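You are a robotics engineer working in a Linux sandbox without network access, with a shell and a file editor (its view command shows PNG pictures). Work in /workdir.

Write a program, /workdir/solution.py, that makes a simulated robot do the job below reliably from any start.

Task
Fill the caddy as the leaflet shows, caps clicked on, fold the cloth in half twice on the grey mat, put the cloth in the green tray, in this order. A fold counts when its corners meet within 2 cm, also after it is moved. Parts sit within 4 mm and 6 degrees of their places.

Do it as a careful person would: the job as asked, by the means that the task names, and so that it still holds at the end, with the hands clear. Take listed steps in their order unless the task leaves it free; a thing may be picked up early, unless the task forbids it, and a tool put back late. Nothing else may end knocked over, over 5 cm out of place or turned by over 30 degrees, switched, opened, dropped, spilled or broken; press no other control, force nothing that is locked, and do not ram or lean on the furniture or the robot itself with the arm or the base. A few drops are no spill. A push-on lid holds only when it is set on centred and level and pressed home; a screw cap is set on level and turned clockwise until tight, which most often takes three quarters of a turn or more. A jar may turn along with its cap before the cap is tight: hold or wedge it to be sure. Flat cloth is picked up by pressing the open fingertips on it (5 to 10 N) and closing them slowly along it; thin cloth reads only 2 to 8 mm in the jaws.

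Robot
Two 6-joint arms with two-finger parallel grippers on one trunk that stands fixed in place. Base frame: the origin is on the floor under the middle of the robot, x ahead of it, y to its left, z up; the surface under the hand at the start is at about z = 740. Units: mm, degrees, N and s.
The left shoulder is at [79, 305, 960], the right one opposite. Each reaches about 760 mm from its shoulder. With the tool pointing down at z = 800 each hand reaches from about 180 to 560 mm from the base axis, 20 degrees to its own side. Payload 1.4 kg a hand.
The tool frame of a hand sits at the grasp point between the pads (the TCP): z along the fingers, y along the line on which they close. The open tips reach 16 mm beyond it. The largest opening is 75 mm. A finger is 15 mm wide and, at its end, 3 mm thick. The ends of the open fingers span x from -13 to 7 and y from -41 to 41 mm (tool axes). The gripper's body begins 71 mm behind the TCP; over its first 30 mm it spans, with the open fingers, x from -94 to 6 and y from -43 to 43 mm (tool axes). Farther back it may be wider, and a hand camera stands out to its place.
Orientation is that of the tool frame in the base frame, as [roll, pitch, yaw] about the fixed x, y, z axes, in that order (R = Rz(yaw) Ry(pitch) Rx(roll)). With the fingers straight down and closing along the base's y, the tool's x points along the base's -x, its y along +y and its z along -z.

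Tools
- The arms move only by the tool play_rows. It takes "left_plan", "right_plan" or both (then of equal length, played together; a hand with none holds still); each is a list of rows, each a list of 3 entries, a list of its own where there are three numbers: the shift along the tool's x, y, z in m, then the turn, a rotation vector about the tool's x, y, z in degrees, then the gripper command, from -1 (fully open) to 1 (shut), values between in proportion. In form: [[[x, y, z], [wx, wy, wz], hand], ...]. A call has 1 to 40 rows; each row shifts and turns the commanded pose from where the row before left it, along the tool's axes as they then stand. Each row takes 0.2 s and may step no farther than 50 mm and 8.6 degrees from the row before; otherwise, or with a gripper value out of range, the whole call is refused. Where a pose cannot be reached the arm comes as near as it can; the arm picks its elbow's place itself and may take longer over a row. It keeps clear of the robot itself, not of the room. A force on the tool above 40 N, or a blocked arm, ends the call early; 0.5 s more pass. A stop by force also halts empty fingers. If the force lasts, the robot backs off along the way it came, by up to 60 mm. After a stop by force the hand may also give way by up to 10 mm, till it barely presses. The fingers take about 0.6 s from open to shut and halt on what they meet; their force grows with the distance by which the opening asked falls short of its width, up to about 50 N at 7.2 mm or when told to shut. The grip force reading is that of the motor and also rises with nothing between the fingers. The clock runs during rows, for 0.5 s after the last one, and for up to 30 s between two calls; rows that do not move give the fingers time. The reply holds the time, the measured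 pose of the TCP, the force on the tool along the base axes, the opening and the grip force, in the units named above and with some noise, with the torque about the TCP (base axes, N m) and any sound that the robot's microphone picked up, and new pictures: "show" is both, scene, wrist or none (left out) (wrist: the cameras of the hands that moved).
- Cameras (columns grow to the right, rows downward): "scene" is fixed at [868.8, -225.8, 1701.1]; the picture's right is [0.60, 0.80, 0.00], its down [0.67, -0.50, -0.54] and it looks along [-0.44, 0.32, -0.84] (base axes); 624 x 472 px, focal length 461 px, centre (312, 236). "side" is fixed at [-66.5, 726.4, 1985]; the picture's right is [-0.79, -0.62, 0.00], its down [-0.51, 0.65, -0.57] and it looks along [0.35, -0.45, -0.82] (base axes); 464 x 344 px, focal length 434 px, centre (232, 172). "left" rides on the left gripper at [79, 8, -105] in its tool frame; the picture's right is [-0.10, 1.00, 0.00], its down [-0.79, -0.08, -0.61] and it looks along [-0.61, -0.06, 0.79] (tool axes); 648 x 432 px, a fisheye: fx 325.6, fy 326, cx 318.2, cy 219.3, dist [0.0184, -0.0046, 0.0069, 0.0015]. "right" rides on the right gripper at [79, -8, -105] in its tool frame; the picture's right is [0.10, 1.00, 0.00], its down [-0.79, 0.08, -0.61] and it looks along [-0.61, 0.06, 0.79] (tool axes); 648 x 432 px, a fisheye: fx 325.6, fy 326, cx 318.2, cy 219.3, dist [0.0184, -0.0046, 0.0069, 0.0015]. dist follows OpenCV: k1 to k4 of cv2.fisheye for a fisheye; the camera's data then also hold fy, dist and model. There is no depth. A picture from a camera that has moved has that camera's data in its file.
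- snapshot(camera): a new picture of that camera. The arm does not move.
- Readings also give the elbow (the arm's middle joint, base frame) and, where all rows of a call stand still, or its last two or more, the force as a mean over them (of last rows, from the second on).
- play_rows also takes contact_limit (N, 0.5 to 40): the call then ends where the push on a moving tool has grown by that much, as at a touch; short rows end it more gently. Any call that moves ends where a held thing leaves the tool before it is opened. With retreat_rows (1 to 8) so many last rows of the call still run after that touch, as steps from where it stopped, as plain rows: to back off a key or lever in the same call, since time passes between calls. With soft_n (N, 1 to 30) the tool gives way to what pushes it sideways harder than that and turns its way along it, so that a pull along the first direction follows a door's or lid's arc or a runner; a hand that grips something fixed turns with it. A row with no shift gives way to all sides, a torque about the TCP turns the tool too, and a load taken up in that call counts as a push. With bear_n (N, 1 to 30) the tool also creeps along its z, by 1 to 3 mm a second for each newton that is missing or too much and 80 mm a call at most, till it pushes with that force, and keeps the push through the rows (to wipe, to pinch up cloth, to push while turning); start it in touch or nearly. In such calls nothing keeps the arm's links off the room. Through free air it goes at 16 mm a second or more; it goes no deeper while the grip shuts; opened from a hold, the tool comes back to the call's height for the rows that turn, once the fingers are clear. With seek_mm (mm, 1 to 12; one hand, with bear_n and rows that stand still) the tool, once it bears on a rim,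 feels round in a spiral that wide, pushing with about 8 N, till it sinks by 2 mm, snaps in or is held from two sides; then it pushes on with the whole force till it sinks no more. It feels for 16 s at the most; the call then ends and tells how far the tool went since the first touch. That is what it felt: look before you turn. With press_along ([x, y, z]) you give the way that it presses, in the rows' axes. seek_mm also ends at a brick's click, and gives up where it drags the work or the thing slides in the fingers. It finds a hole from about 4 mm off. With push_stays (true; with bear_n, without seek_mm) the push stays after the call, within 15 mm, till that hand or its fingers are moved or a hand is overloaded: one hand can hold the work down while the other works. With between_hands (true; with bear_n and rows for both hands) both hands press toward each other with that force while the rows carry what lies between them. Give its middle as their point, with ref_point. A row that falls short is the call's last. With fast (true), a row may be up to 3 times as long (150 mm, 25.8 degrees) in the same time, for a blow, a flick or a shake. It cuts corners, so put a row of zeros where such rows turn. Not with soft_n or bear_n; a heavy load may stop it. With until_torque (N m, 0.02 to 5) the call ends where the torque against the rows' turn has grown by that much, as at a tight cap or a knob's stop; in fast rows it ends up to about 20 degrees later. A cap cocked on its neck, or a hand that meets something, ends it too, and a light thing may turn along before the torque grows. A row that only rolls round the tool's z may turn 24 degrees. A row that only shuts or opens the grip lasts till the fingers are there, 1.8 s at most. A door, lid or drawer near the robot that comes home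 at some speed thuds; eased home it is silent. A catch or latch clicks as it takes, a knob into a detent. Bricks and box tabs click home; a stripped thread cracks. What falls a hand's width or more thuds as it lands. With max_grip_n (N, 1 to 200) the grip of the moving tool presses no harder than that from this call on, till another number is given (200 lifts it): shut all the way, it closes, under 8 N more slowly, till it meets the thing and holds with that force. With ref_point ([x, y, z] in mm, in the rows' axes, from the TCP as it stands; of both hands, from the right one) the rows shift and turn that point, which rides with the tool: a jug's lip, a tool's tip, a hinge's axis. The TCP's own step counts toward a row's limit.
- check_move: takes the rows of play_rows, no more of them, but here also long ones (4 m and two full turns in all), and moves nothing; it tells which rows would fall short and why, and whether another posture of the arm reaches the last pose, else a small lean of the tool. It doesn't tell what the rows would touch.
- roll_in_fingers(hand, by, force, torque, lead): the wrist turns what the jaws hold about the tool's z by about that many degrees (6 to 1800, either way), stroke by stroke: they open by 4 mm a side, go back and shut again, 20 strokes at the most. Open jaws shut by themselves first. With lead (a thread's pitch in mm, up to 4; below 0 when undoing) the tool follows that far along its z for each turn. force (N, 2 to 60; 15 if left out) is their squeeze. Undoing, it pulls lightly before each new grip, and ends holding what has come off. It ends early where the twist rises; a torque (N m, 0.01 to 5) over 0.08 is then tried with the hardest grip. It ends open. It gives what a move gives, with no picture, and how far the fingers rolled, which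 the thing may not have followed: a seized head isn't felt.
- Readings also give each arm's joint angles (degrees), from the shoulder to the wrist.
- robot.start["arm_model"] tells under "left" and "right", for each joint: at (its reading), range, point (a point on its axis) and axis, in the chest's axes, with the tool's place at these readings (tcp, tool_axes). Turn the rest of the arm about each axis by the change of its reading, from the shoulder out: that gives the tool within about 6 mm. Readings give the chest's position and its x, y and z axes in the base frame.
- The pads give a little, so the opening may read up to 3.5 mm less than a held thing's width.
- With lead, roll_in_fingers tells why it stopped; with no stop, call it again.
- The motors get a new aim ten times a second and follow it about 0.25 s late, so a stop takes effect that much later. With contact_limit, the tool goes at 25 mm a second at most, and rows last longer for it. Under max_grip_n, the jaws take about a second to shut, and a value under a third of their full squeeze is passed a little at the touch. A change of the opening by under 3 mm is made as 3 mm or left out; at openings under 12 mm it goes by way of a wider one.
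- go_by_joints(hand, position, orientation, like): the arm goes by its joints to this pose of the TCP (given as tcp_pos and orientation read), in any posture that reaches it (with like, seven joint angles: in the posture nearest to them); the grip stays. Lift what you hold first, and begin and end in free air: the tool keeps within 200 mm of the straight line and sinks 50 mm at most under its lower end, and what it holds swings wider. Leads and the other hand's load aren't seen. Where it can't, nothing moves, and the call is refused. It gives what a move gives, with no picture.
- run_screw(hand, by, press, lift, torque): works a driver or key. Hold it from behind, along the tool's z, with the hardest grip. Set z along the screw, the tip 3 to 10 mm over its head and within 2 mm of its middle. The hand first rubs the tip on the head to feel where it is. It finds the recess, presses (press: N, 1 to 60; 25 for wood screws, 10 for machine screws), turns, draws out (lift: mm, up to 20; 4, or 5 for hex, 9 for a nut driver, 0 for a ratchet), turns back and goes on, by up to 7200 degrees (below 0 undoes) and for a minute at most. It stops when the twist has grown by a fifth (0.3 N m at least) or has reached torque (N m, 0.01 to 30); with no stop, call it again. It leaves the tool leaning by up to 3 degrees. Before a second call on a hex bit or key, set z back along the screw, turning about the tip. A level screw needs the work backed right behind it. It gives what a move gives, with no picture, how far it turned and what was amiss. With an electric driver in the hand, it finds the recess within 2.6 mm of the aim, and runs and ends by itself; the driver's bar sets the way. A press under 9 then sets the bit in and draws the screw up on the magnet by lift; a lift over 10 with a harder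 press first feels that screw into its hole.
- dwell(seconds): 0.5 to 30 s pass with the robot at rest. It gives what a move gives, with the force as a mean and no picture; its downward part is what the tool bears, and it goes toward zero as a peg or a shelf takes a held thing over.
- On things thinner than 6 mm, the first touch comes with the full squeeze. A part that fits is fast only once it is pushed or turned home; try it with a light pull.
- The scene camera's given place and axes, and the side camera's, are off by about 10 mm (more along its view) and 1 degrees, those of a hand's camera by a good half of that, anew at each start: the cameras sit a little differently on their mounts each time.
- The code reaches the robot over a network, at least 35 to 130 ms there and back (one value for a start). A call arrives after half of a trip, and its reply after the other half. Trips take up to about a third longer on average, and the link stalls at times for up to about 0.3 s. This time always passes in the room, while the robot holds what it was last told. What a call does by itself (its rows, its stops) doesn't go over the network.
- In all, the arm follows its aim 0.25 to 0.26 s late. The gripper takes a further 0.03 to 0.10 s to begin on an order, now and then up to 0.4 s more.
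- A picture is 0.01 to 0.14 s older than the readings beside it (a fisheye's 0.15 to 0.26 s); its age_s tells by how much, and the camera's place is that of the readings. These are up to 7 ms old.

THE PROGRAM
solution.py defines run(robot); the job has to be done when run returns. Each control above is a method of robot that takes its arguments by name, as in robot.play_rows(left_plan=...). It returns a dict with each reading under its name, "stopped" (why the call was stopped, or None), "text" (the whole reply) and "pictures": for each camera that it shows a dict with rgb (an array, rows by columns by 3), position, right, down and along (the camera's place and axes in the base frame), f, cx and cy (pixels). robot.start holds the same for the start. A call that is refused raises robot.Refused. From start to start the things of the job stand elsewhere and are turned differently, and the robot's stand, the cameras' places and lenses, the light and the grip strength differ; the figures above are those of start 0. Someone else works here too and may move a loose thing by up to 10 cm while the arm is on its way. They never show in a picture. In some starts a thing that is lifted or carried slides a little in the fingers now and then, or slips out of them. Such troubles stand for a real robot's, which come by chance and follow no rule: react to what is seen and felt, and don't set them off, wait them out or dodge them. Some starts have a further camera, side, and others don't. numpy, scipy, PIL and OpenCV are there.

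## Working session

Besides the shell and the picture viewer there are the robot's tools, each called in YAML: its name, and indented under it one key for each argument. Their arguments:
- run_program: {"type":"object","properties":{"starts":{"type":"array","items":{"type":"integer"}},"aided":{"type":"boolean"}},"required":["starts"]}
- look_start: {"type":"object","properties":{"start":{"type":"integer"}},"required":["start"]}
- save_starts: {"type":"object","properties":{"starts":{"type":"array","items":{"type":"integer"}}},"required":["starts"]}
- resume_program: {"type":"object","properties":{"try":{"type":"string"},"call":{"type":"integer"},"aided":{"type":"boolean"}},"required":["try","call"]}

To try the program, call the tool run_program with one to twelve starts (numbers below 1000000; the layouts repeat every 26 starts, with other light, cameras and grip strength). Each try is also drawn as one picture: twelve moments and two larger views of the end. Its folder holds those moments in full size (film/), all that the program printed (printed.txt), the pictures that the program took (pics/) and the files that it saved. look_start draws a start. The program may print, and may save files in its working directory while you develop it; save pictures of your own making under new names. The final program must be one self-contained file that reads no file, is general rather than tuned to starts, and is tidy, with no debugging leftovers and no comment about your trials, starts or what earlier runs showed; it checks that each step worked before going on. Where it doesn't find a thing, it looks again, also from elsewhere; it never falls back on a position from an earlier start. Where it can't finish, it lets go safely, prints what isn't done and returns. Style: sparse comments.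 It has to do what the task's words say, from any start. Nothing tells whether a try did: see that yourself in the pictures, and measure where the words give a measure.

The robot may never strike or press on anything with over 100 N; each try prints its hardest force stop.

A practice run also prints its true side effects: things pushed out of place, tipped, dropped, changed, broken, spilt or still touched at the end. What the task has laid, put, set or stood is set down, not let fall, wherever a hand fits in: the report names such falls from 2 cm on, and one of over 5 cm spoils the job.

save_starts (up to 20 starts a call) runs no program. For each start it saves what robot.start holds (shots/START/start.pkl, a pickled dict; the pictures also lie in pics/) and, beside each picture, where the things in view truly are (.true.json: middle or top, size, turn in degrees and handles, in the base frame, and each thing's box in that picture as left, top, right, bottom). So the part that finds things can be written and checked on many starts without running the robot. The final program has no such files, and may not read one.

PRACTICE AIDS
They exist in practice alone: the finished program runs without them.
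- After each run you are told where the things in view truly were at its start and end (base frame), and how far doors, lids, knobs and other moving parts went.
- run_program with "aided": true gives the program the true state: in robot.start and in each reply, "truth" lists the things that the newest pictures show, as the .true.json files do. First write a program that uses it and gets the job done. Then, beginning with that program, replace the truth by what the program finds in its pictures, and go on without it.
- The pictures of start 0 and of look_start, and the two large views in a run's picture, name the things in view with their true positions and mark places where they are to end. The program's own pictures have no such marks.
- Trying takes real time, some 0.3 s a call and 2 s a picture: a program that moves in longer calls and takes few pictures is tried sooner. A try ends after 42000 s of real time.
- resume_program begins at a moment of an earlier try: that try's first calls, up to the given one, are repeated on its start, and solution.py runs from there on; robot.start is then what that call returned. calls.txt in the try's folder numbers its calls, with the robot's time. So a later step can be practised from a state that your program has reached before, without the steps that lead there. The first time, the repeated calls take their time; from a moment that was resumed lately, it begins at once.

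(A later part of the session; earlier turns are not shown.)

```bash
cd /workdir && python3 layouts.py | head -40; python3 show.py 3 1.0 - 'runs/017_start3/s_*.png' 'runs/017_start3/v_*_up_*.png' 'runs/017_start3/v_*lift*.png'
```

```text
0 484,45 | 598,318,62 | 590,507,161 | 312,299 | 473,379,96 | 448,322,25 | 458,271,-10 | 359,366,-173 | 445,37 | 589,-276
1 584,-255 | 689,77,-174 | 657,225,-103 | 375,-120 | 454,25,161 | 392,-14,-91 | 631,-65,-139 | 362,231,118 | 613,-254 | 654,-588
2 484,-5 | 621,293,115 | 516,470,110 | 448,219 | 411,278,159 | 315,304,10 | 389,217,65 | 287,60,-91 | 471,-35 | 602,-321
3 484,-5 | 557,248,-171 | 669,444,115 | 512,400 | 531,483,92 | 363,272,-70 | 464,522,-166 | 273,469,80 | 473,-29 | 680,-327
4 484,45 | 601,348,131 | 580,525,60 | 388,284 | 320,331,-85 | 431,357,-128 | 476,251,85 | 487,554,136 | 511,55 | 662,-274
5 434,-105 | 531,163,-99 | 517,336,-20 | 419,202 | 343,101,99 | 231,158,-84 | 426,338,-93 | 353,176,-27 | 416,-91 | 625,-400
6 434,-5 | 545,317,88 | 494,482,7 | 415,212 | 208,421,-66 | 341,232,-174 | 415,297,-3 | 333,305,-129 | 410,6 | 505,-336
7 484,-55 | 600,240,-34 | 492,425,103 | 419,254 | 304,213,-160 | 267,444,-97 | 596,382,16 | 416,181,-50 | 500,-75 | 533,-362
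8 484,45 | 509,365,-87 | 637,502,-116 | 415,343 | 613,318,94 | 420,271,-88 | 431,579,-26 | 342,284,-119 | 509,49 | 582,-289
9 484,-5 | 582,322,65 | 562,470,-5 | 333,272 | 276,460,119 | 436,239,45 | 266,327,-142 | 263,205,-49 | 459,-14 | 659,-333
10 484,-5 | 579,254,-179 | 529,449,-17 | 423,208 | 666,360,-51 | 280,279,-36 | 370,283,-145 | 334,205,-9 | 518,-1 | 676,-319
11 484,-5 | 539,300,-90 | 629,298,-92 | 408,210 | 654,428,-149 | 272,336,53 | 321,265,180 | 325,205,-41 | 458,2 | 663,-322
12 534,95 | 571,362,-6 | 563,501,-7 | 325,233 | 327,352,163 | 429,307,-158 | 325,452,-124 | 723,469,-174 | 534,95 | 695,-223
13 484,45 | 539,350,-90 | 590,506,178 | 324,269 | 297,352,-135 | 408,255,131 | 680,458,-103 | 641,355,-53 | 471,13 | 588,-255
14 484,-55 | 522,297,-86 | 652,215,-85 | 535,440 | 367,246,-37 | 290,194,41 | 377,160,153 | 428,218,-153 | 520,-78 | 715,-398
15 484,-55 | 584,212,44 | 639,396,-171 | 513,364 | 440,250,77 | 390,174,-156 | 291,245,103 | 272,350,65 | 450,-87 | 641,-386
16 434,-105 | 461,209,-90 | 592,278,123 | 276,198 | 455,365,0 | 239,141,23 | 629,163,-41 | 311,132,-89 | 464,-108 | 643,-401
17 484,-55 | 545,237,-96 | 605,419,142 | 338,228 | 270,293,165 | 417,198,142 | 645,216,117 | 354,155,98 | 521,-68 | 549,-382
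18 584,-5 | 691,256,2 | 718,420,51 | 516,222 | 392,222,-145 | 440,222,-79 | 358,466,-42 | 533,302,-52 | 584,-5 | 759,-339
19 484,-5 | 594,340,20 | 714,474,-168 | 455,248 | 329,261,-118 | 257,318,-71 | 521,462,68 | 276,413,-89 | 507,-25 | 647,-322
20 434,-55 | 478,255,-85 | 468,405,8 | 364,215 | 289,151,169 | 383,150,16 | 564,329,-90 | 579,263,-129 | 396,-65 | 592,-380
21 484,-55 | 605,261,-141 | 635,418,-29 | 365,224 | 474,282,130 | 299,168,-164 | 459,169,7 | 377,165,116 | 524,-80 | 708,-372
22 534,-105 | 589,200,-90 | 595,369,-155 | 480,180 | 350,95,29 | 322,309,0 | 674,239,13 | 475,123,-176 | 582,-85 | 609,-443
23 484,-105 | 540,184,-91 | 633,368,-149 | 518,320 | 306,106,169 | 408,153,133 | 688,108,177 | 425,99,-174 | 439,-120 | 595,-416
24 434,-105 | 494,211,-103 | 544,371,-23 | 612,156 | 314,115,28 | 235,128,-21 | 294,151,-113 | 276,432,-65 | 481,-129 | 644,-424
25 484,-55 | 531,236,-93 | 633,394,-176 | 641,237 | 423,211,-44 | 662,304,117 | 472,390,93 | 269,402,58 | 486,-24 | 612,-365
{'name': 'grey mat', 'top': [484.0, -55.0, 742.0], 'size': [380.0, 380.0], 'yaw': -90.0} {'name': 'tray', 'top': [612.0, -365.0, 744.0], 'size': [197.0, 197.0], 'yaw': -86.0}
```

View /workdir/tmp/a.png

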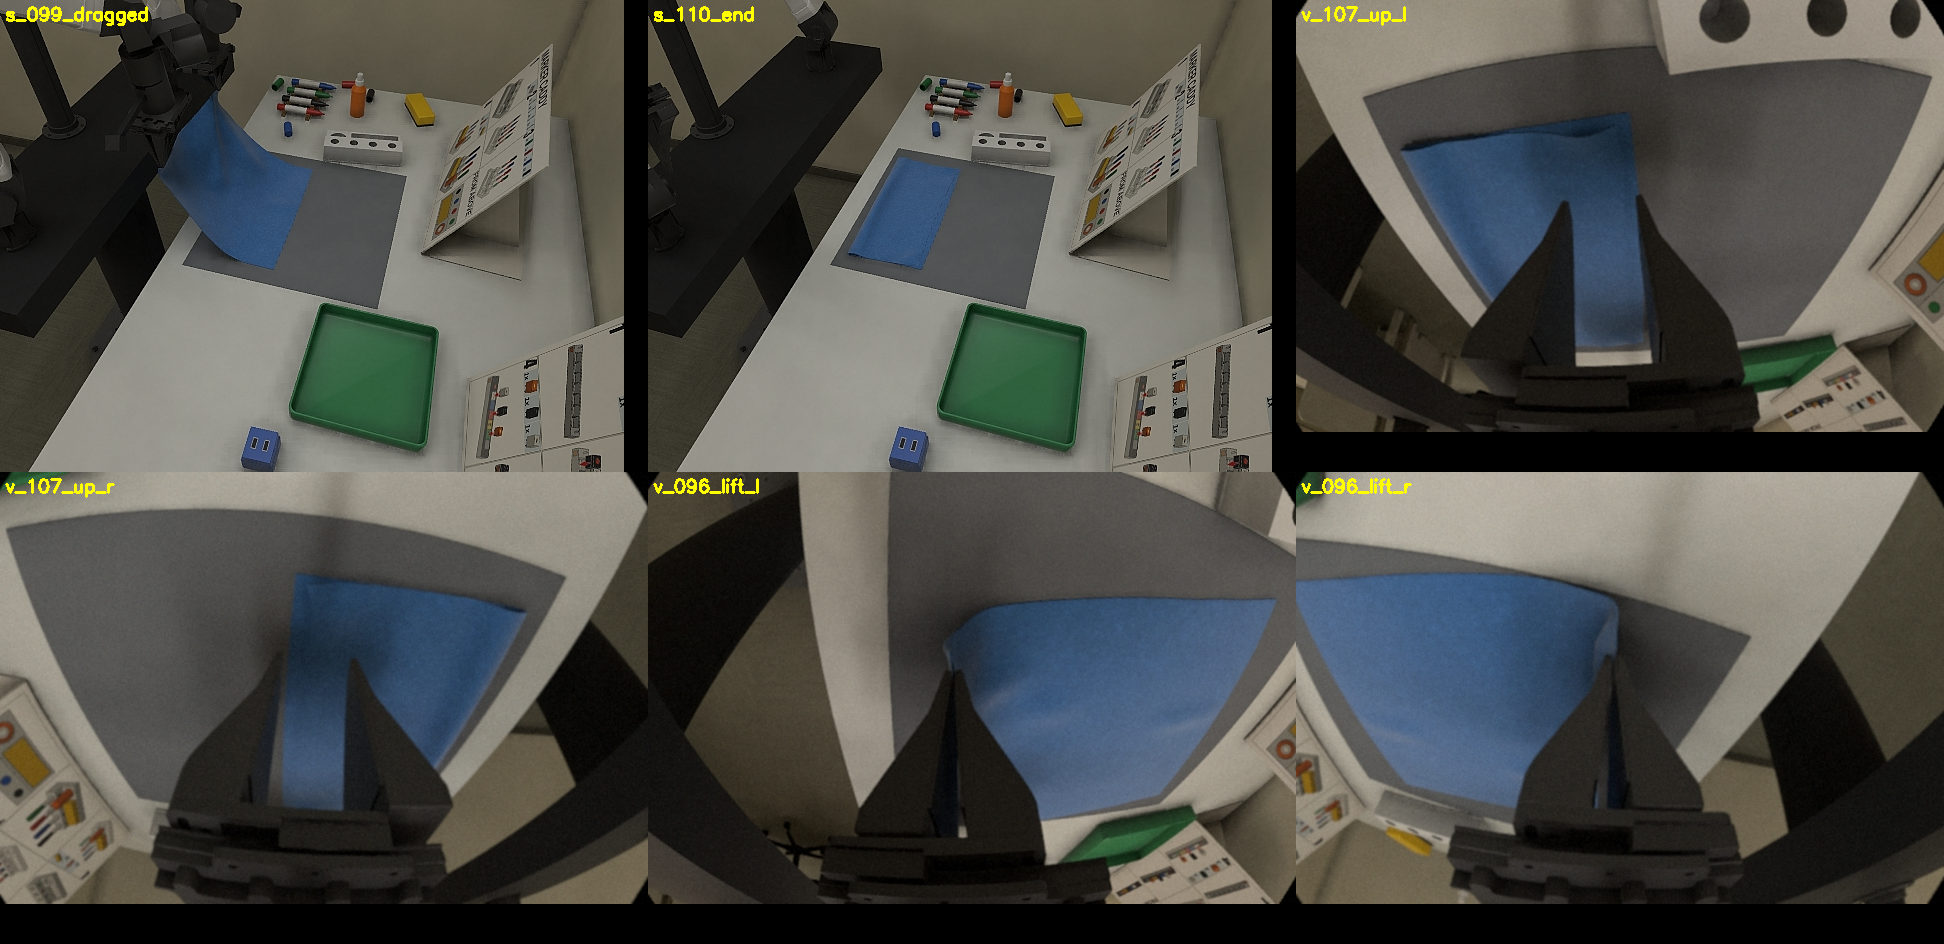

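```bash
cd /workdir && cat > dev/cl7.py <<'EOF'
def trial(b, a, idx, oth, h=22, out=12, force=10, rows=12, lean=3., anchor=1., pitch=0, cv=14, plough=0, stages=3, bear=0, flip=0):
    C = b.corners(); A = level(C[idx].mean(0)); u = unit(level(C[oth].mean(0)) - A); v = np.cross(UP, u) * (1 if a is b.left else -1)
    A = A + u * min((C[idx] - A) @ u) + v * min((C[idx] - A) @ v); bottom = C[idx[1]]
    edge = A - v * cv; way = u; R = aim(bearing(v), pitch); arm = a
    w = h + out; mid = edge + way * (h - out) / 2
    R = tipped(R, way, lean); tip = fingertip(R); spot = level(mid, MAT + w / 2 * abs(np.radians(lean)))
    b.travel(arm, arm.joints(touching(spot + 35 * UP, R))); b.grip([arm], w)
    b.glide(arm, touching(spot + 9 * UP, R)); b.settle(arm, spot + 7 * UP, tip, 1.2)
    b.nudge(arm, -8 * UP, tip, free=False)
    b.play({arm: np.linspace(arm.order, b.bearing_on(arm, -force * UP, tip), 4)[1:]})
    def state(tag):
        T = arm.tool(); f = T.carry(tip + np.array([[0, 1, 0], [0, -1, 0]]) * arm.opening / 2); f = f[np.argsort(f @ way)]
        b.play({arm: [arm.order]}, show='none'); r = b.robot.snapshot(camera=arm.side); cv2.imwrite('v_%03d_%s_%s.png' % (b.robot.n, tag, arm.side[0]), r['pictures'][arm.side]['rgb'][..., ::-1])
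        C = b.corners()
        log('  %-6s open %.1f outer %.1f z%.1f inner %.1f z%.1f' % (tag, arm.opening, (f[0] - edge) @ way, f[0, 2], (f[1] - edge) @ way, f[1, 2]), 'top', np.round([(C[idx[0]] - edge) @ way, C[idx[0], 2]]), 'bot', np.round([(C[idx[1]] - edge) @ way, C[idx[1], 2]]))
    state('down')
    if plough:
        dq = np.r_[np.linalg.solve(arm.levers(tip)[:, :3], way * plough), 0, 0, 0]
        b.play({arm: arm.order + np.outer(np.arange(1, 7) / 6, dq)}); state('plough')
    for s in range(stages):
        target = w * (1 - (s + 1) / stages)
        for k in range(4):
            try:
                d = max(arm.opening - target, 0)
                dq = np.r_[np.linalg.solve(arm.levers(tip)[:, :3], way * anchor * d / 2 - UP * d / 2 * abs(np.radians(lean))), 0, 0, 0]; n = max(int(rows * d / w), 1); t = np.r_[np.arange(1, n + 1) / n, 1]
                o = arm.order if k == 0 else b.bearing_on(arm, -force * UP, tip); g0 = jaw(arm.opening)
                b.play({arm: o + np.outer(t, dq)}, g0 + t * (jaw(target) - g0)); break
            except Halted as e: log('   halt', str(e)[:40], arm.opening)
        state('s%d' % s)
    b.play({arm: np.linspace(arm.order, arm.q, 4)[1:]}); arm.lead[:] = 0; T = a.tool()
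    b.carry({a: T.shifted(45 * UP + 20 * u)}); state('lift')
    b.carry({a: T.shifted(7 * UP - 10 * u)}); b.grip([a], 24); b.carry({a: a.tool().shifted(40 * UP - 10 * u)})
def run(robot):
    robot = Rec(robot); b = restore(Lab, robot)
    try:
        VV = variant(eval(open('/workdir/tmp/variants').read())); b.setup()
        for V, (a, idx, oth) in zip(VV, ((b.left, [0, 3], [1, 2]), (b.right, [1, 2], [0, 3]))):
            log('==', V, a.side); trial(b, a, idx, oth, **V)
    except Exception: print(traceback.format_exc()[-300:])
EOF
cat > tmp/variants <<'EOF'
[[dict(h=55,out=15,lean=3), dict(h=80,out=-6,lean=0,anchor=0,force=8)],
 [dict(h=35,out=10,lean=7), dict(h=55,out=10,lean=8,plough=30,force=6)]]
EOF
echo 0 > tmp/variant; python3 build.py cl cl7 && python3 mock.py 017_start3 110 600
```

```text
bot [ 11. 743.]
  lift   open 2.0 outer 63.2 z775.3 inner 65.2 z775.3 top [ -0. 743.] bot [ 11. 743.]
== {'h': 80, 'out': -6, 'lean': 0, 'anchor': 0, 'force': 8} right
  down   open 74.0 outer 1.9 z730.3 inner 75.9 z728.9 top [  0. 743.] bot [  5. 743.]
  s0     open 49.3 outer 14.3 z730.1 inner 63.6 z729.1 top [  0. 743.] bot [  5. 743.]
  s1     open 24.7 outer 26.6 z729.8 inner 51.2 z729.3 top [  0. 743.] bot [  5. 743.]
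  s2     open 2.0 outer 37.9 z729.6 inner 39.9 z729.6 top [  0. 743.] bot [  5. 743.]
  lift   open 2.0 outer 58.5 z776.8 inner 60.5 z776.8 top [  0. 743.] bot [  5. 743.]
```

resume_program:
  try: "017_start3"
  call: 110
  aided: true

```text
start 3: the program ran to its end; ended at 274 s after 49 calls; force stops 0; side effects: none; picture: runs/023_start3/film.png
truly, at the start (base frame, mm): marker caddy middle [557.0, 248.0, 763.0], turned -171.0 degrees; black marker middle [373.0, 397.0, 755.0], turned -90.0 degrees; blue marker middle [373.0, 485.0, 755.0], turned -90.0 degrees; red marker middle [373.0, 355.0, 755.0], turned -90.0 degrees; green marker middle [373.0, 441.0, 755.0], turned -90.0 degrees; board eraser middle [669.0, 444.0, 755.0], turned 115.0 degrees; board spray bottle middle [512.0, 400.0, 798.0], turned -144.0 degrees; black marker cap middle [531.0, 483.0, 750.0], turned 92.0 degrees; blue marker cap middle [363.0, 272.0, 750.0], turned -70.0 degrees; red marker cap middle [464.0, 522.0, 750.0], turned -166.0 degrees; green marker cap middle [273.0, 469.0, 750.0], turned 80.0 degrees; cloth middle [473.0, -29.0, 744.0], its own corners [[293.0, 92.0, 743.0], [351.0, -208.0, 743.0], [652.0, -145.0, 743.0], [598.0, 139.0, 743.0]], 99% lying open; grey mat top [484.0, -5.0, 742.0], turned -90.0 degrees; tray top [680.0, -327.0, 744.0], turned -90.0 degrees
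truly, at the end (base frame, mm): marker caddy middle [557.0, 248.0, 763.0], turned -171.0 degrees; black marker middle [373.0, 397.0, 755.0], turned -90.0 degrees; blue marker middle [373.0, 485.0, 755.0], turned -90.0 degrees; red marker middle [373.0, 355.0, 755.0], turned -90.0 degrees; green marker middle [373.0, 441.0, 755.0], turned -90.0 degrees; board eraser middle [669.0, 444.0, 755.0], turned 115.0 degrees; board spray bottle middle [512.0, 400.0, 798.0], turned -144.0 degrees; black marker cap middle [531.0, 483.0, 750.0], turned 92.0 degrees; blue marker cap middle [363.0, 272.0, 750.0], turned -70.0 degrees; green marker cap middle [273.0, 469.0, 750.0], turned 80.0 degrees; cloth middle [397.0, -6.0, 746.0], its own corners [[455.0, 150.0, 743.0], [477.0, -149.0, 748.0], [467.0, -157.0, 743.0], [457.0, 143.0, 743.0]], 50% lying open; grey mat top [484.0, -5.0, 742.0], turned -90.0 degrees; tray top [680.0, -327.0, 744.0], turned -90.0 degrees; green tray middle [680.0, -327.0, 755.0], turned -90.0 degrees; blue charging module middle [559.0, -490.0, 762.0], turned -87.0 degrees; leaflet middle [841.0, 159.0, 873.0], turned -94.0 degrees
```

resume_program:
  try: "017_start3"
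  call: 110
  aided: true

```text
start 3: the program ran to its end; ended at 269 s after 52 calls; force stops 0; side effects: none; picture: runs/024_start3/film.png
truly, at the start (base frame, mm): marker caddy middle [557.0, 248.0, 763.0], turned -171.0 degrees; black marker middle [373.0, 397.0, 755.0], turned -90.0 degrees; blue marker middle [373.0, 485.0, 755.0], turned -90.0 degrees; red marker middle [373.0, 355.0, 755.0], turned -90.0 degrees; green marker middle [373.0, 441.0, 755.0], turned -90.0 degrees; board eraser middle [669.0, 444.0, 755.0], turned 115.0 degrees; board spray bottle middle [512.0, 400.0, 798.0], turned -144.0 degrees; black marker cap middle [531.0, 483.0, 750.0], turned 92.0 degrees; blue marker cap middle [363.0, 272.0, 750.0], turned -70.0 degrees; red marker cap middle [464.0, 522.0, 750.0], turned -166.0 degrees; green marker cap middle [273.0, 469.0, 750.0], turned 80.0 degrees; cloth middle [473.0, -29.0, 744.0], its own corners [[293.0, 92.0, 743.0], [351.0, -208.0, 743.0], [652.0, -145.0, 743.0], [598.0, 139.0, 743.0]], 99% lying open; grey mat top [484.0, -5.0, 742.0], turned -90.0 degrees; tray top [680.0, -327.0, 744.0], turned -90.0 degrees
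truly, at the end (base frame, mm): marker caddy middle [557.0, 248.0, 763.0], turned -171.0 degrees; black marker middle [373.0, 397.0, 755.0], turned -90.0 degrees; blue marker middle [373.0, 485.0, 755.0], turned -90.0 degrees; red marker middle [373.0, 355.0, 755.0], turned -90.0 degrees; green marker middle [373.0, 441.0, 755.0], turned -90.0 degrees; board eraser middle [669.0, 444.0, 755.0], turned 115.0 degrees; board spray bottle middle [512.0, 400.0, 798.0], turned -144.0 degrees; black marker cap middle [531.0, 483.0, 750.0], turned 92.0 degrees; blue marker cap middle [363.0, 272.0, 750.0], turned -70.0 degrees; red marker cap middle [464.0, 522.0, 750.0], turned -166.0 degrees; green marker cap middle [273.0, 469.0, 750.0], turned 80.0 degrees; cloth middle [393.0, -1.0, 745.0], its own corners [[445.0, 163.0, 749.0], [474.0, -123.0, 763.0], [462.0, -125.0, 743.0], [457.0, 144.0, 743.0]], 50% lying open; grey mat top [484.0, -5.0, 742.0], turned -90.0 degrees; tray top [680.0, -327.0, 744.0], turned -90.0 degrees; green tray middle [680.0, -327.0, 755.0], turned -90.0 degrees; blue charging module middle [559.0, -490.0, 762.0], turned -87.0 degrees
```

```bash
cd /workdir && cat runs/02[34]_start3/out.txt; python3 show.py 6 1.3 200,110,440,330 'runs/023_start3/v_*_l.png' 'runs/023_start3/v_*_r.png' 'runs/024_start3/v_*_l.png' 'runs/024_start3/v_*_r.png'
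```

```text
restored /workdir/runs/017_start3/ck_110_fold1_215.1.pkl 0.22893525645247514
VARIANT 0 [{'h': 55, 'out': 15, 'lean': 3}, {'h': 80, 'out': -6, 'lean': 0, 'anchor': 0, 'force': 8}]
== {'h': 55, 'out': 15, 'lean': 3} left
  down   open 69.7 outer -16.8 z740.8 inner 52.8 z743.3 top [  6. 745.] bot [  0. 743.]
  s0     open 46.2 outer 0.2 z741.4 inner 46.4 z743.1 top [  2. 744.] bot [  1. 743.]
  s1     open 23.0 outer 22.5 z742.4 inner 45.5 z743.2 top [ 24. 752.] bot [ 23. 748.]
  s2     open 3.4 outer 38.2 z743.0 inner 41.5 z743.1 top [ 39. 754.] bot [ 40. 756.]
  lift   open 2.8 outer 58.6 z788.2 inner 61.3 z788.3 top [ 60. 798.] bot [ 61. 800.]
== {'h': 80, 'out': -6, 'lean': 0, 'anchor': 0, 'force': 8} right
  down   open 74.2 outer 4.8 z743.0 inner 79.0 z742.7 top [ 35. 749.] bot [ -0. 743.]
  s0     open 47.9 outer 22.3 z742.4 inner 70.2 z742.8 top [ 30. 749.] bot [  6. 743.]
  s1     open 25.8 outer 35.2 z742.7 inner 57.9 z742.9 top [ 36. 760.] bot [  4. 743.]
  s2     open 8.7 outer 43.9 z742.7 inner 52.6 z742.8 top [ 47. 760.] bot [  5. 743.]
  lift   open 7.6 outer 64.8 z789.1 inner 72.4 z789.2 top [ 65. 805.] bot [  3. 743.]
restored /workdir/runs/017_start3/ck_110_fold1_215.1.pkl 0.22893525645247514
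VARIANT 1 [{'h': 35, 'out': 10, 'lean': 7}, {'h': 55, 'out': 10, 'lean': 8, 'plough': 30, 'force': 6}]
== {'h': 35, 'out': 10, 'lean': 7} left
  down   open 44.5 outer -12.3 z740.8 inner 31.9 z745.6 top [  6. 745.] bot [  0. 743.]
  s0     open 30.2 outer -7.7 z741.0 inner 22.4 z743.6 top [  3. 752.] bot [  0. 743.]
  s1     open 13.7 outer 5.7 z742.1 inner 19.3 z743.3 top [  6. 744.] bot [  6. 744.]
  s2     open 3.4 outer 9.7 z743.3 inner 13.1 z743.5 top [ 10. 746.] bot [  6. 743.]
  lift   open 2.2 outer 28.8 z789.8 inner 31.0 z789.9 top [ 30. 792.] bot [  4. 743.]
== {'h': 55, 'out': 10, 'lean': 8, 'plough': 30, 'force': 6} right
  down   open 65.2 outer -12.5 z741.1 inner 52.2 z749.5 top [ 28. 748.] bot [  0. 743.]
  plough open 65.8 outer -7.6 z740.7 inner 58.0 z744.5 top [ 28. 751.] bot [  0. 743.]
  s0     open 41.7 outer 19.1 z740.7 inner 60.6 z743.5 top [ 36. 758.] bot [ 20. 743.]
  s1     open 21.8 outer 42.1 z741.3 inner 63.7 z743.0 top [ 47. 762.] bot [ 44. 743.]
  s2     open 4.8 outer 51.5 z742.7 inner 56.3 z743.0 top [ 56. 760.] bot [ 52. 745.]
  lift   open 3.6 outer 67.9 z787.8 inner 71.5 z787.9 top [ 74. 804.] bot [ 71. 788.]
```

View /workdir/tmp/a.png

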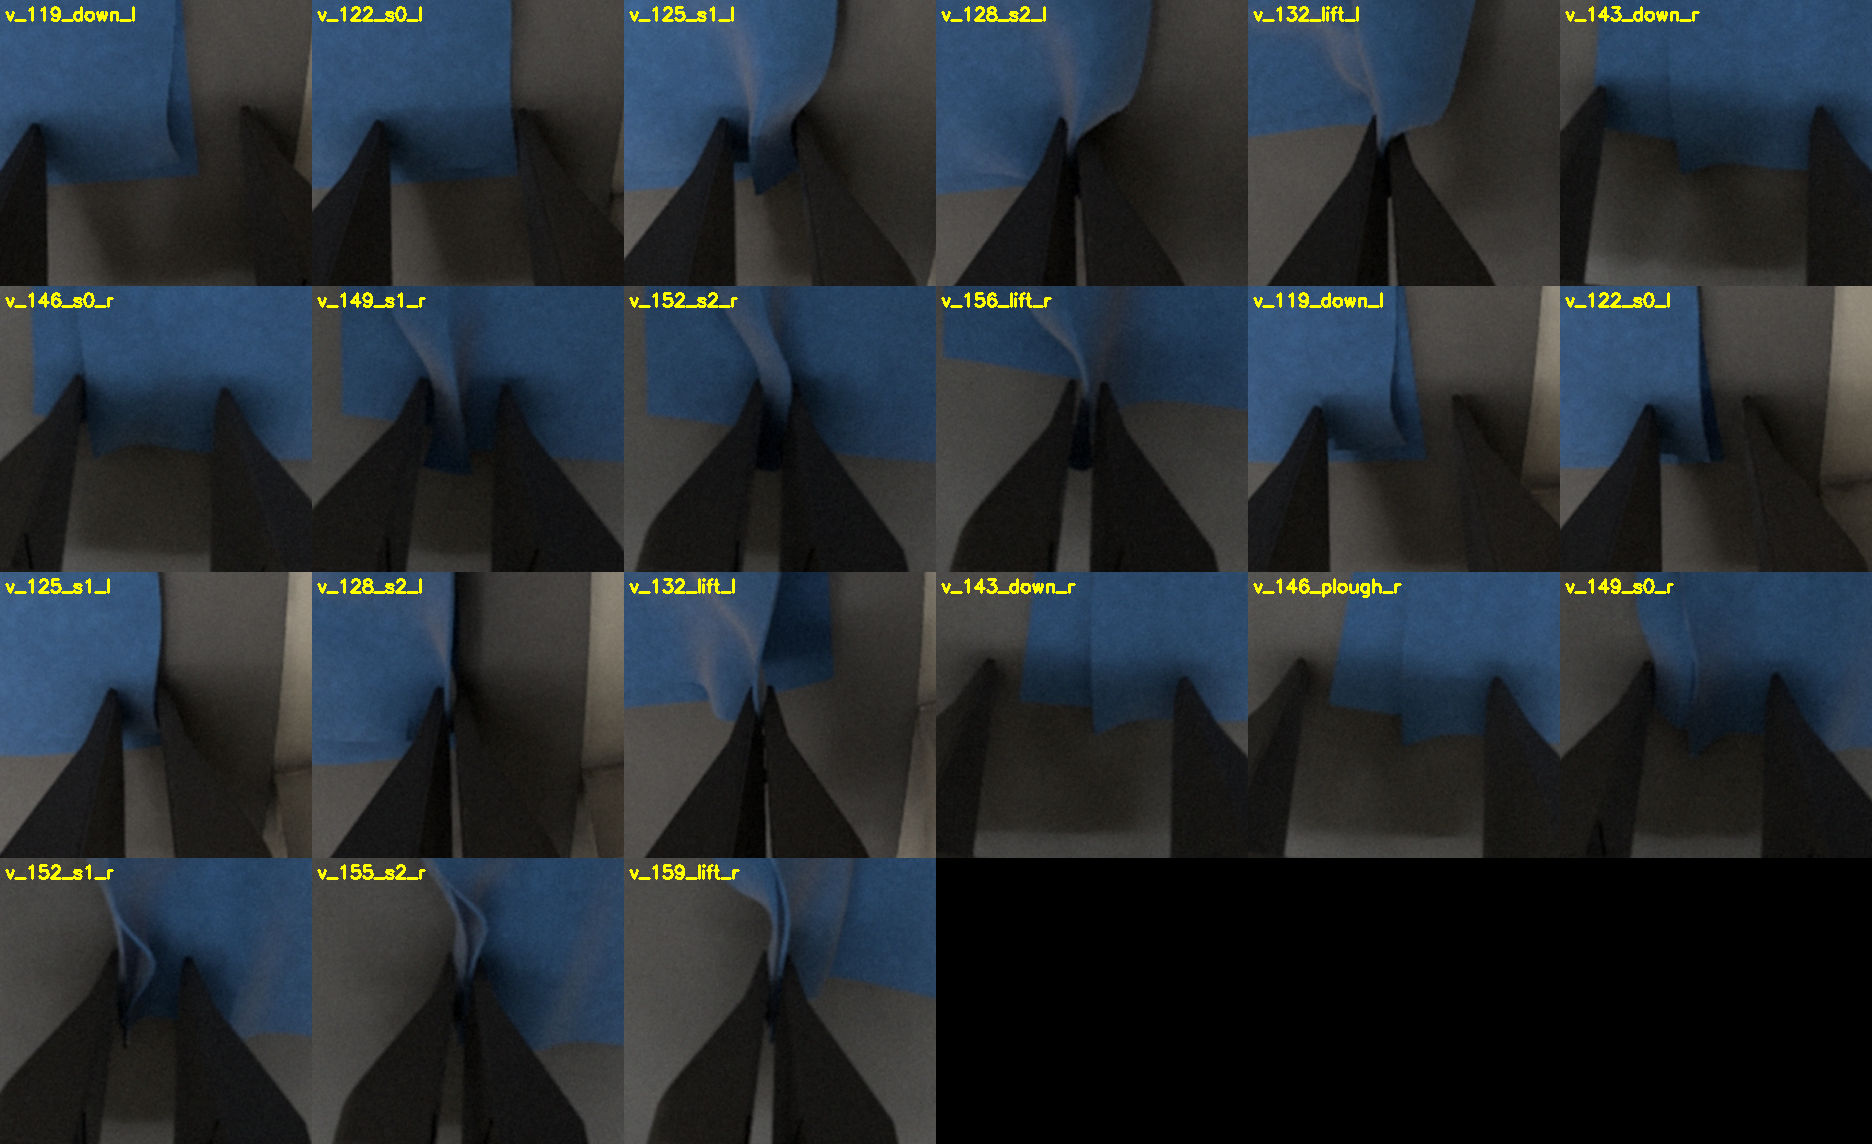

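```bash
cd /workdir
cat > dev/cm.py <<'EOF'
class Lab2(Lab):
    def fingers(self, arm, way):
        T = arm.tool(); f = T.carry(fingertip(T.R) + np.array([[0, 1, 0], [0, -1, 0]]) * arm.opening / 2); return f[np.argsort(f @ way)]
    def scoop(self, arm, edge, way, R, h=55, out=12, force=8, side=3., lean=4., stages=3, rows=4):
        w = h + out; R = tipped(R, way, lean); tip = fingertip(R); spot = level(edge + way * (h - out) / 2, self.ground(edge - way * out) + w / 2 * np.radians(lean))
        self.travel(arm, arm.joints(touching(spot + 45 * UP, R))); self.grip([arm], w)
        self.glide(arm, touching(spot + 11 * UP, R)); self.settle(arm, spot + 9 * UP, tip, 1.2)
        self.nudge(arm, -9 * UP, tip, free=False)
        self.play({arm: np.linspace(arm.order, self.bearing_on(arm, -force * UP, tip), 4)[1:]})
        push = -force * UP + side * way; tr = []
        for s in range(stages + 3):
            f = self.fingers(arm, way); tr.append('%.0f/%.1f %.0f/%.1f' % ((f[0] - edge) @ way, f[0, 2], (f[1] - edge) @ way, f[1, 2]))
            if arm.grip == 1: break
            target = max(w * (1 - (s + 1) / stages), 0); d = max(arm.opening - target, 0); t = np.r_[np.arange(1, rows + 1) / rows, 1]
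            dq = np.r_[np.linalg.solve(arm.levers(tip)[:, :3], way * d / 2 - UP * d / 2 * np.radians(lean)), 0, 0, 0]
            o = self.bearing_on(arm, push, tip); g0 = jaw(arm.opening) if s else arm.grip
            try: self.play({arm: o + np.outer(np.r_[0, t], dq)}, g0 + np.r_[0, t] * (jaw(target) - g0))
            except Halted as e: log('   halt', str(e)[:40], arm.opening); arm.grip = min(arm.grip, .99)
        self.play({arm: np.linspace(arm.order, arm.q, 4)[1:]}); arm.lead[:] = 0
        log('  ', arm.side, tr, 'opening', arm.opening)
        return arm.opening > 1.
    def release(self, arms, way, width=40, comb=45, rise=15):
        T = {a: a.tool() for a in arms}
        t = np.arange(1, 6) / 5
        self.play({a: a.orders(a.joints(T[a].toward(T[a].shifted(way * width / 2), t))) for a in arms}, 1 + t * (jaw(width) - 1))
        self.peek('open', arms)
        self.carry({a: T[a].shifted(way * (width / 2 + comb) + rise * UP) for a in arms}, 10); self.peek('comb', arms)
        self.carry({a: a.tool().shifted(45 * UP) for a in arms})
EOF
cat > dev/cl8.py <<'EOF'
def run(robot):
    robot = Rec(robot); b = restore(Lab2, robot)
    try:
        P = {**dict(cv=14, h=55, short=0, up=14, comb=45, width=40, pitch=0, endlean=0), **variant(eval(open('/workdir/tmp/variants').read()))}; h = P['h']
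        b.setup(); C = b.corners(); b.tell('start'); a = b.left
        A = level(C[[0, 3]].mean(0)); B = level(C[[1, 2]].mean(0)); u = unit(B - A); v = np.cross(UP, u)
        A = A + u * min((C[[0, 3]] - A) @ u); R = aim(bearing(v), P['pitch'])
        b.scoop(a, A - v * P['cv'], u, R, h); T = a.tool(); p0 = (T * Pose(fingertip(T.R))).p
        b.carry({a: T.shifted(35 * UP + 35 * u)}); b.peek('lift', [a]); b.rel('lift', u, {a: 0}); b.rel('lift', u, {a: 3})
        end = B - v * P['cv'] - (h + P['short']) * u; span = (end - p0) @ u
        for back, up, lean in ((span / 2, span / 2 - 8, 0), (span / 4, span / 4 + 8, P['endlean'] / 2), (0, P['up'], P['endlean'])):
            b.carry({a: b.reach(a, end - back * u + up * UP, tipped(R, u, lean), u)})
            if back == span / 2: b.shot('apex')
        b.shot('laid'); b.release([a], u, P['width'], P['comb']); b.peek('up', [a])
        b.park(b.left); b.shot('end'); checkpoint(b, 'fold2')
    except Exception: print(traceback.format_exc()[-600:])
EOF
echo "[dict(cv=14), dict(cv=45), dict(cv=70)]" > tmp/variants
echo 0 > tmp/variant; python3 build.py cl cm cl8 && python3 mock.py 017_start3 110 300
```

```text
rm/_rotation.pyx", line 1159, in scipy.spatial.transform._rotation.Rotation.from_matrix
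    u, s, vh = gufunc(a, signature=signature)
               ~~~~~~^^^^^^^^^^^^^^^^^^^^^^^^
    raise LinAlgError("SVD did not converge")
numpy.linalg.LinAlgError: SVD did not converge

289.]
laid [[265, 101, 743], [323, -199, 743], [624, -136, 743], [570, 148, 743]] top 758.0 open 0.99 d03 d12 d01 d32 [309. 308. 306. 289.]
open [[265, 101, 743], [323, -199, 743], [624, -136, 743], [570, 148, 743]] top 758.0 open 0.99 d03 d12 d01 d32 [309. 308. 306. 289.]
SLACK [np.float64(-99.0)]
numpy/linalg/_linalg.py:2431: RuntimeWarning: invalid value encountered in det
  r = _umath_linalg.det(a, signature=signature)
```

resume_program:
  try: "017_start3"
  call: 110
  aided: true

```text
start 3: the program ran to its end; ended at 245 s after 21 calls; force stops 0; side effects: wb cloth is still touched; picture: runs/025_start3/film.png
truly, at the start (base frame, mm): marker caddy middle [557.0, 248.0, 763.0], turned -171.0 degrees; black marker middle [373.0, 397.0, 755.0], turned -90.0 degrees; blue marker middle [373.0, 485.0, 755.0], turned -90.0 degrees; red marker middle [373.0, 355.0, 755.0], turned -90.0 degrees; green marker middle [373.0, 441.0, 755.0], turned -90.0 degrees; board eraser middle [669.0, 444.0, 755.0], turned 115.0 degrees; board spray bottle middle [512.0, 400.0, 798.0], turned -144.0 degrees; black marker cap middle [531.0, 483.0, 750.0], turned 92.0 degrees; blue marker cap middle [363.0, 272.0, 750.0], turned -70.0 degrees; red marker cap middle [464.0, 522.0, 750.0], turned -166.0 degrees; green marker cap middle [273.0, 469.0, 750.0], turned 80.0 degrees; cloth middle [473.0, -29.0, 744.0], its own corners [[293.0, 92.0, 743.0], [351.0, -208.0, 743.0], [652.0, -145.0, 743.0], [598.0, 139.0, 743.0]], 99% lying open; grey mat top [484.0,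 -5.0, 742.0], turned -90.0 degrees; tray top [680.0, -327.0, 744.0], turned -90.0 degrees
truly, at the end (base frame, mm): marker caddy middle [557.0, 248.0, 763.0], turned -171.0 degrees; black marker middle [373.0, 397.0, 755.0], turned -90.0 degrees; blue marker middle [373.0, 485.0, 755.0], turned -90.0 degrees; red marker middle [373.0, 355.0, 755.0], turned -90.0 degrees; green marker middle [373.0, 441.0, 755.0], turned -90.0 degrees; board eraser middle [669.0, 444.0, 755.0], turned 115.0 degrees; board spray bottle middle [512.0, 400.0, 798.0], turned -144.0 degrees; black marker cap middle [531.0, 483.0, 750.0], turned 92.0 degrees; red marker cap middle [464.0, 522.0, 750.0], turned -166.0 degrees; cloth middle [397.0, -78.0, 748.0], its own corners [[472.0, -109.0, 762.0], [464.0, -158.0, 748.0], [467.0, -160.0, 743.0], [474.0, -104.0, 760.0]], 28% lying open; grey mat top [484.0, -5.0, 742.0], turned -90.0 degrees; tray top [680.0, -327.0, 744.0], turned -90.0 degrees; green tray middle [680.0, -327.0, 755.0], turned -90.0 degrees; blue charging module middle [559.0, -490.0, 762.0], turned -87.0 degrees
  r = _umath_linalg.det(a, signature=signature)
rm/_rotation.pyx", line 1159, in scipy.spatial.transform._rotation.Rotation.from_matrix
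    u, s, vh = gufunc(a, signature=signature)
               ~~~~~~^^^^^^^^^^^^^^^^^^^^^^^^
    raise LinAlgError("SVD did not converge")
numpy.linalg.LinAlgError: SVD did not converge
```

resume_program:
  try: "017_start3"
  call: 110
  aided: true

```text
start 3: the program ran to its end; ended at 246 s after 23 calls; force stops 0; side effects: wb cloth is still touched; picture: runs/026_start3/film.png
truly, at the start (base frame, mm): marker caddy middle [557.0, 248.0, 763.0], turned -171.0 degrees; black marker middle [373.0, 397.0, 755.0], turned -90.0 degrees; blue marker middle [373.0, 485.0, 755.0], turned -90.0 degrees; red marker middle [373.0, 355.0, 755.0], turned -90.0 degrees; green marker middle [373.0, 441.0, 755.0], turned -90.0 degrees; board eraser middle [669.0, 444.0, 755.0], turned 115.0 degrees; board spray bottle middle [512.0, 400.0, 798.0], turned -144.0 degrees; black marker cap middle [531.0, 483.0, 750.0], turned 92.0 degrees; blue marker cap middle [363.0, 272.0, 750.0], turned -70.0 degrees; red marker cap middle [464.0, 522.0, 750.0], turned -166.0 degrees; green marker cap middle [273.0, 469.0, 750.0], turned 80.0 degrees; cloth middle [473.0, -29.0, 744.0], its own corners [[293.0, 92.0, 743.0], [351.0, -208.0, 743.0], [652.0, -145.0, 743.0], [598.0, 139.0, 743.0]], 99% lying open; grey mat top [484.0, -5.0, 742.0], turned -90.0 degrees; tray top [680.0, -327.0, 744.0], turned -90.0 degrees
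truly, at the end (base frame, mm): marker caddy middle [557.0, 248.0, 763.0], turned -171.0 degrees; black marker middle [373.0, 397.0, 755.0], turned -90.0 degrees; blue marker middle [373.0, 485.0, 755.0], turned -90.0 degrees; red marker middle [373.0, 355.0, 755.0], turned -90.0 degrees; green marker middle [373.0, 441.0, 755.0], turned -90.0 degrees; board eraser middle [669.0, 444.0, 755.0], turned 115.0 degrees; board spray bottle middle [512.0, 400.0, 798.0], turned -144.0 degrees; black marker cap middle [531.0, 483.0, 750.0], turned 92.0 degrees; red marker cap middle [464.0, 522.0, 750.0], turned -166.0 degrees; green marker cap middle [273.0, 469.0, 750.0], turned 80.0 degrees; cloth middle [393.0, -78.0, 749.0], its own corners [[461.0, -129.0, 776.0], [462.0, -156.0, 748.0], [467.0, -160.0, 743.0], [456.0, -127.0, 772.0]], 27% lying open; grey mat top [484.0, -5.0, 742.0], turned -90.0 degrees; tray top [680.0, -327.0, 744.0], turned -90.0 degrees; green tray middle [680.0, -327.0, 755.0], turned -90.0 degrees; blue charging module middle [559.0, -490.0, 762.0], turned -87.0 degrees
  r = _umath_linalg.det(a, signature=signature)
rm/_rotation.pyx", line 1159, in scipy.spatial.transform._rotation.Rotation.from_matrix
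    u, s, vh = gufunc(a, signature=signature)
               ~~~~~~^^^^^^^^^^^^^^^^^^^^^^^^
    raise LinAlgError("SVD did not converge")
numpy.linalg.LinAlgError: SVD did not converge
```

resume_program:
  try: "017_start3"
  call: 110
  aided: true

```text
start 3: the program ran to its end; ended at 243 s after 21 calls; force stops 0; side effects: wb cloth is still touched; picture: runs/027_start3/film.png
truly, at the start (base frame, mm): marker caddy middle [557.0, 248.0, 763.0], turned -171.0 degrees; black marker middle [373.0, 397.0, 755.0], turned -90.0 degrees; blue marker middle [373.0, 485.0, 755.0], turned -90.0 degrees; red marker middle [373.0, 355.0, 755.0], turned -90.0 degrees; green marker middle [373.0, 441.0, 755.0], turned -90.0 degrees; board eraser middle [669.0, 444.0, 755.0], turned 115.0 degrees; board spray bottle middle [512.0, 400.0, 798.0], turned -144.0 degrees; black marker cap middle [531.0, 483.0, 750.0], turned 92.0 degrees; blue marker cap middle [363.0, 272.0, 750.0], turned -70.0 degrees; red marker cap middle [464.0, 522.0, 750.0], turned -166.0 degrees; green marker cap middle [273.0, 469.0, 750.0], turned 80.0 degrees; cloth middle [473.0, -29.0, 744.0], its own corners [[293.0, 92.0, 743.0], [351.0, -208.0, 743.0], [652.0, -145.0, 743.0], [598.0, 139.0, 743.0]], 99% lying open; grey mat top [484.0, -5.0, 742.0], turned -90.0 degrees; tray top [680.0, -327.0, 744.0], turned -90.0 degrees
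truly, at the end (base frame, mm): marker caddy middle [557.0, 248.0, 763.0], turned -171.0 degrees; black marker middle [373.0, 397.0, 755.0], turned -90.0 degrees; blue marker middle [373.0, 485.0, 755.0], turned -90.0 degrees; red marker middle [373.0, 355.0, 755.0], turned -90.0 degrees; green marker middle [373.0, 441.0, 755.0], turned -90.0 degrees; board eraser middle [669.0, 444.0, 755.0], turned 115.0 degrees; board spray bottle middle [512.0, 400.0, 798.0], turned -144.0 degrees; black marker cap middle [531.0, 483.0, 750.0], turned 92.0 degrees; red marker cap middle [464.0, 522.0, 750.0], turned -166.0 degrees; green marker cap middle [273.0, 469.0, 750.0], turned 80.0 degrees; cloth middle [393.0, -81.0, 748.0], its own corners [[466.0, -110.0, 777.0], [461.0, -156.0, 748.0], [467.0, -160.0, 743.0], [467.0, -73.0, 751.0]], 27% lying open; grey mat top [484.0, -5.0, 742.0], turned -90.0 degrees; tray top [680.0, -327.0, 744.0], turned -90.0 degrees; green tray middle [680.0, -327.0, 755.0], turned -90.0 degrees; blue charging module middle [559.0, -490.0, 762.0], turned -87.0 degrees
  r = _umath_linalg.det(a, signature=signature)
rm/_rotation.pyx", line 1159, in scipy.spatial.transform._rotation.Rotation.from_matrix
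    u, s, vh = gufunc(a, signature=signature)
               ~~~~~~^^^^^^^^^^^^^^^^^^^^^^^^
    raise LinAlgError("SVD did not converge")
numpy.linalg.LinAlgError: SVD did not converge
```

```bash
cd /workdir && cat runs/02[567]_start3/out.txt | grep -v restored | sed 's/d03 d12 d01 d32//'; python3 - <<'EOF'
import glob,cv2
from mont import mont
ims=[];names=[]
for r in ('025','026','027'):
    for f in sorted(glob.glob(f'runs/{r}_start3/[sv]_*.png'),key=lambda f:f.split('/')[-1][2:]):
        im=cv2.imread(f)
        if 'comb' in f: continue
        ims.append(cv2.resize(im[120:300,140:340],(330,297)) if '/s_' in f else cv2.resize(im[20:380,120:520],(330,297)));names.append(r+f.split('/')[-1][5:-4])
mont(ims,6,'tmp/a.png',1,names)
EOF
```

```text
VARIANT 0 {'cv': 14}
start [[424, 151, 745], [433, -147, 747], [439, -151, 743], [433, 157, 743]] top 757.0 open 0.52  [ 11.   8. 298. 308.]
   left ['-13/741.3 54/744.9', '7/741.3 51/743.6', '33/742.1 53/743.4', '43/742.9 49/743.2'] opening 4.8
lift [[425, 78, 787], [437, -144, 748], [439, -151, 743], [434, 77, 779]] top 800.0 open 0.45  [ 12.   9. 226. 231.]
   lift left corner-tip [-1.1  7.7  6.4] 4.8
   lift left corner-tip [ 0.2 16.7 -1.6] 4.8
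apex [[424, 13, 841], [437, -144, 748], [439, -151, 743], [433, 11, 833]] top 854.0 open 0.35  [ 12.   9. 183. 185.]
laid [[432, -91, 763], [436, -149, 748], [439, -151, 743], [442, -95, 757]] top 776.0 open 0.27  [12.  6. 60. 58.]
open [[444, -100, 761], [436, -149, 748], [439, -151, 743], [446, -95, 759]] top 773.0 open 0.28  [ 6.  6. 51. 59.]
SLACK [np.float64(-99.0)]
VARIANT 1 {'cv': 45}
start [[424, 151, 745], [433, -147, 747], [439, -151, 743], [433, 157, 743]] top 757.0 open 0.52  [ 11.   8. 298. 308.]
   left ['-13/741.3 54/744.4', '4/741.3 49/743.3', '31/741.8 50/743.1', '40/742.4 52/743.2'] opening 12.6
lift [[420, 79, 816], [434, -145, 748], [439, -151, 743], [422, 83, 804]] top 816.0 open 0.44  [ 13.   9. 235. 242.]
   lift left corner-tip [-1.3 36.6 37.4] 12.6
   lift left corner-tip [-5.3 38.7 25.4] 12.6
apex [[421, 11, 876], [434, -146, 748], [439, -151, 743], [423, 16, 864]] top 876.0 open 0.33  [ 13.   9. 203. 207.]
laid [[426, -84, 786], [434, -147, 748], [439, -151, 743], [428, -82, 772]] top 786.0 open 0.27  [14.  8. 74. 76.]
open [[432, -117, 777], [434, -147, 748], [439, -151, 743], [423, -105, 777]] top 779.0 open 0.27  [15.  8. 42. 59.]
SLACK [np.float64(-99.0)]
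VARIANT 2 {'cv': 70}
start [[424, 151, 745], [433, -147, 747], [439, -151, 743], [433, 157, 743]] top 757.0 open 0.52  [ 11.   8. 298. 308.]
   left ['-13/741.4 53/744.9', '4/741.4 49/743.3', '28/741.7 49/742.9', '40/742.4 49/742.9'] opening 7.8
lift [[418, 105, 791], [433, -146, 747], [439, -151, 743], [417, 114, 789]] top 799.0 open 0.43  [  9.   9. 255. 270.]
   lift left corner-tip [-23.9  59.6  12.6] 5.0
   lift left corner-tip [-32.9  58.9  10.6] 5.0
apex [[421, 33, 850], [433, -146, 747], [439, -151, 743], [424, 40, 845]] top 860.0 open 0.31  [  9.   9. 207. 217.]
laid [[430, -70, 764], [433, -147, 747], [439, -151, 743], [431, -62, 759]] top 780.0 open 0.27  [ 9.  8. 79. 91.]
open [[439, -89, 771], [433, -147, 748], [439, -151, 743], [439, -63, 751]] top 771.0 open 0.27  [33.  9. 63. 88.]
SLACK [np.float64(-99.0)]
```

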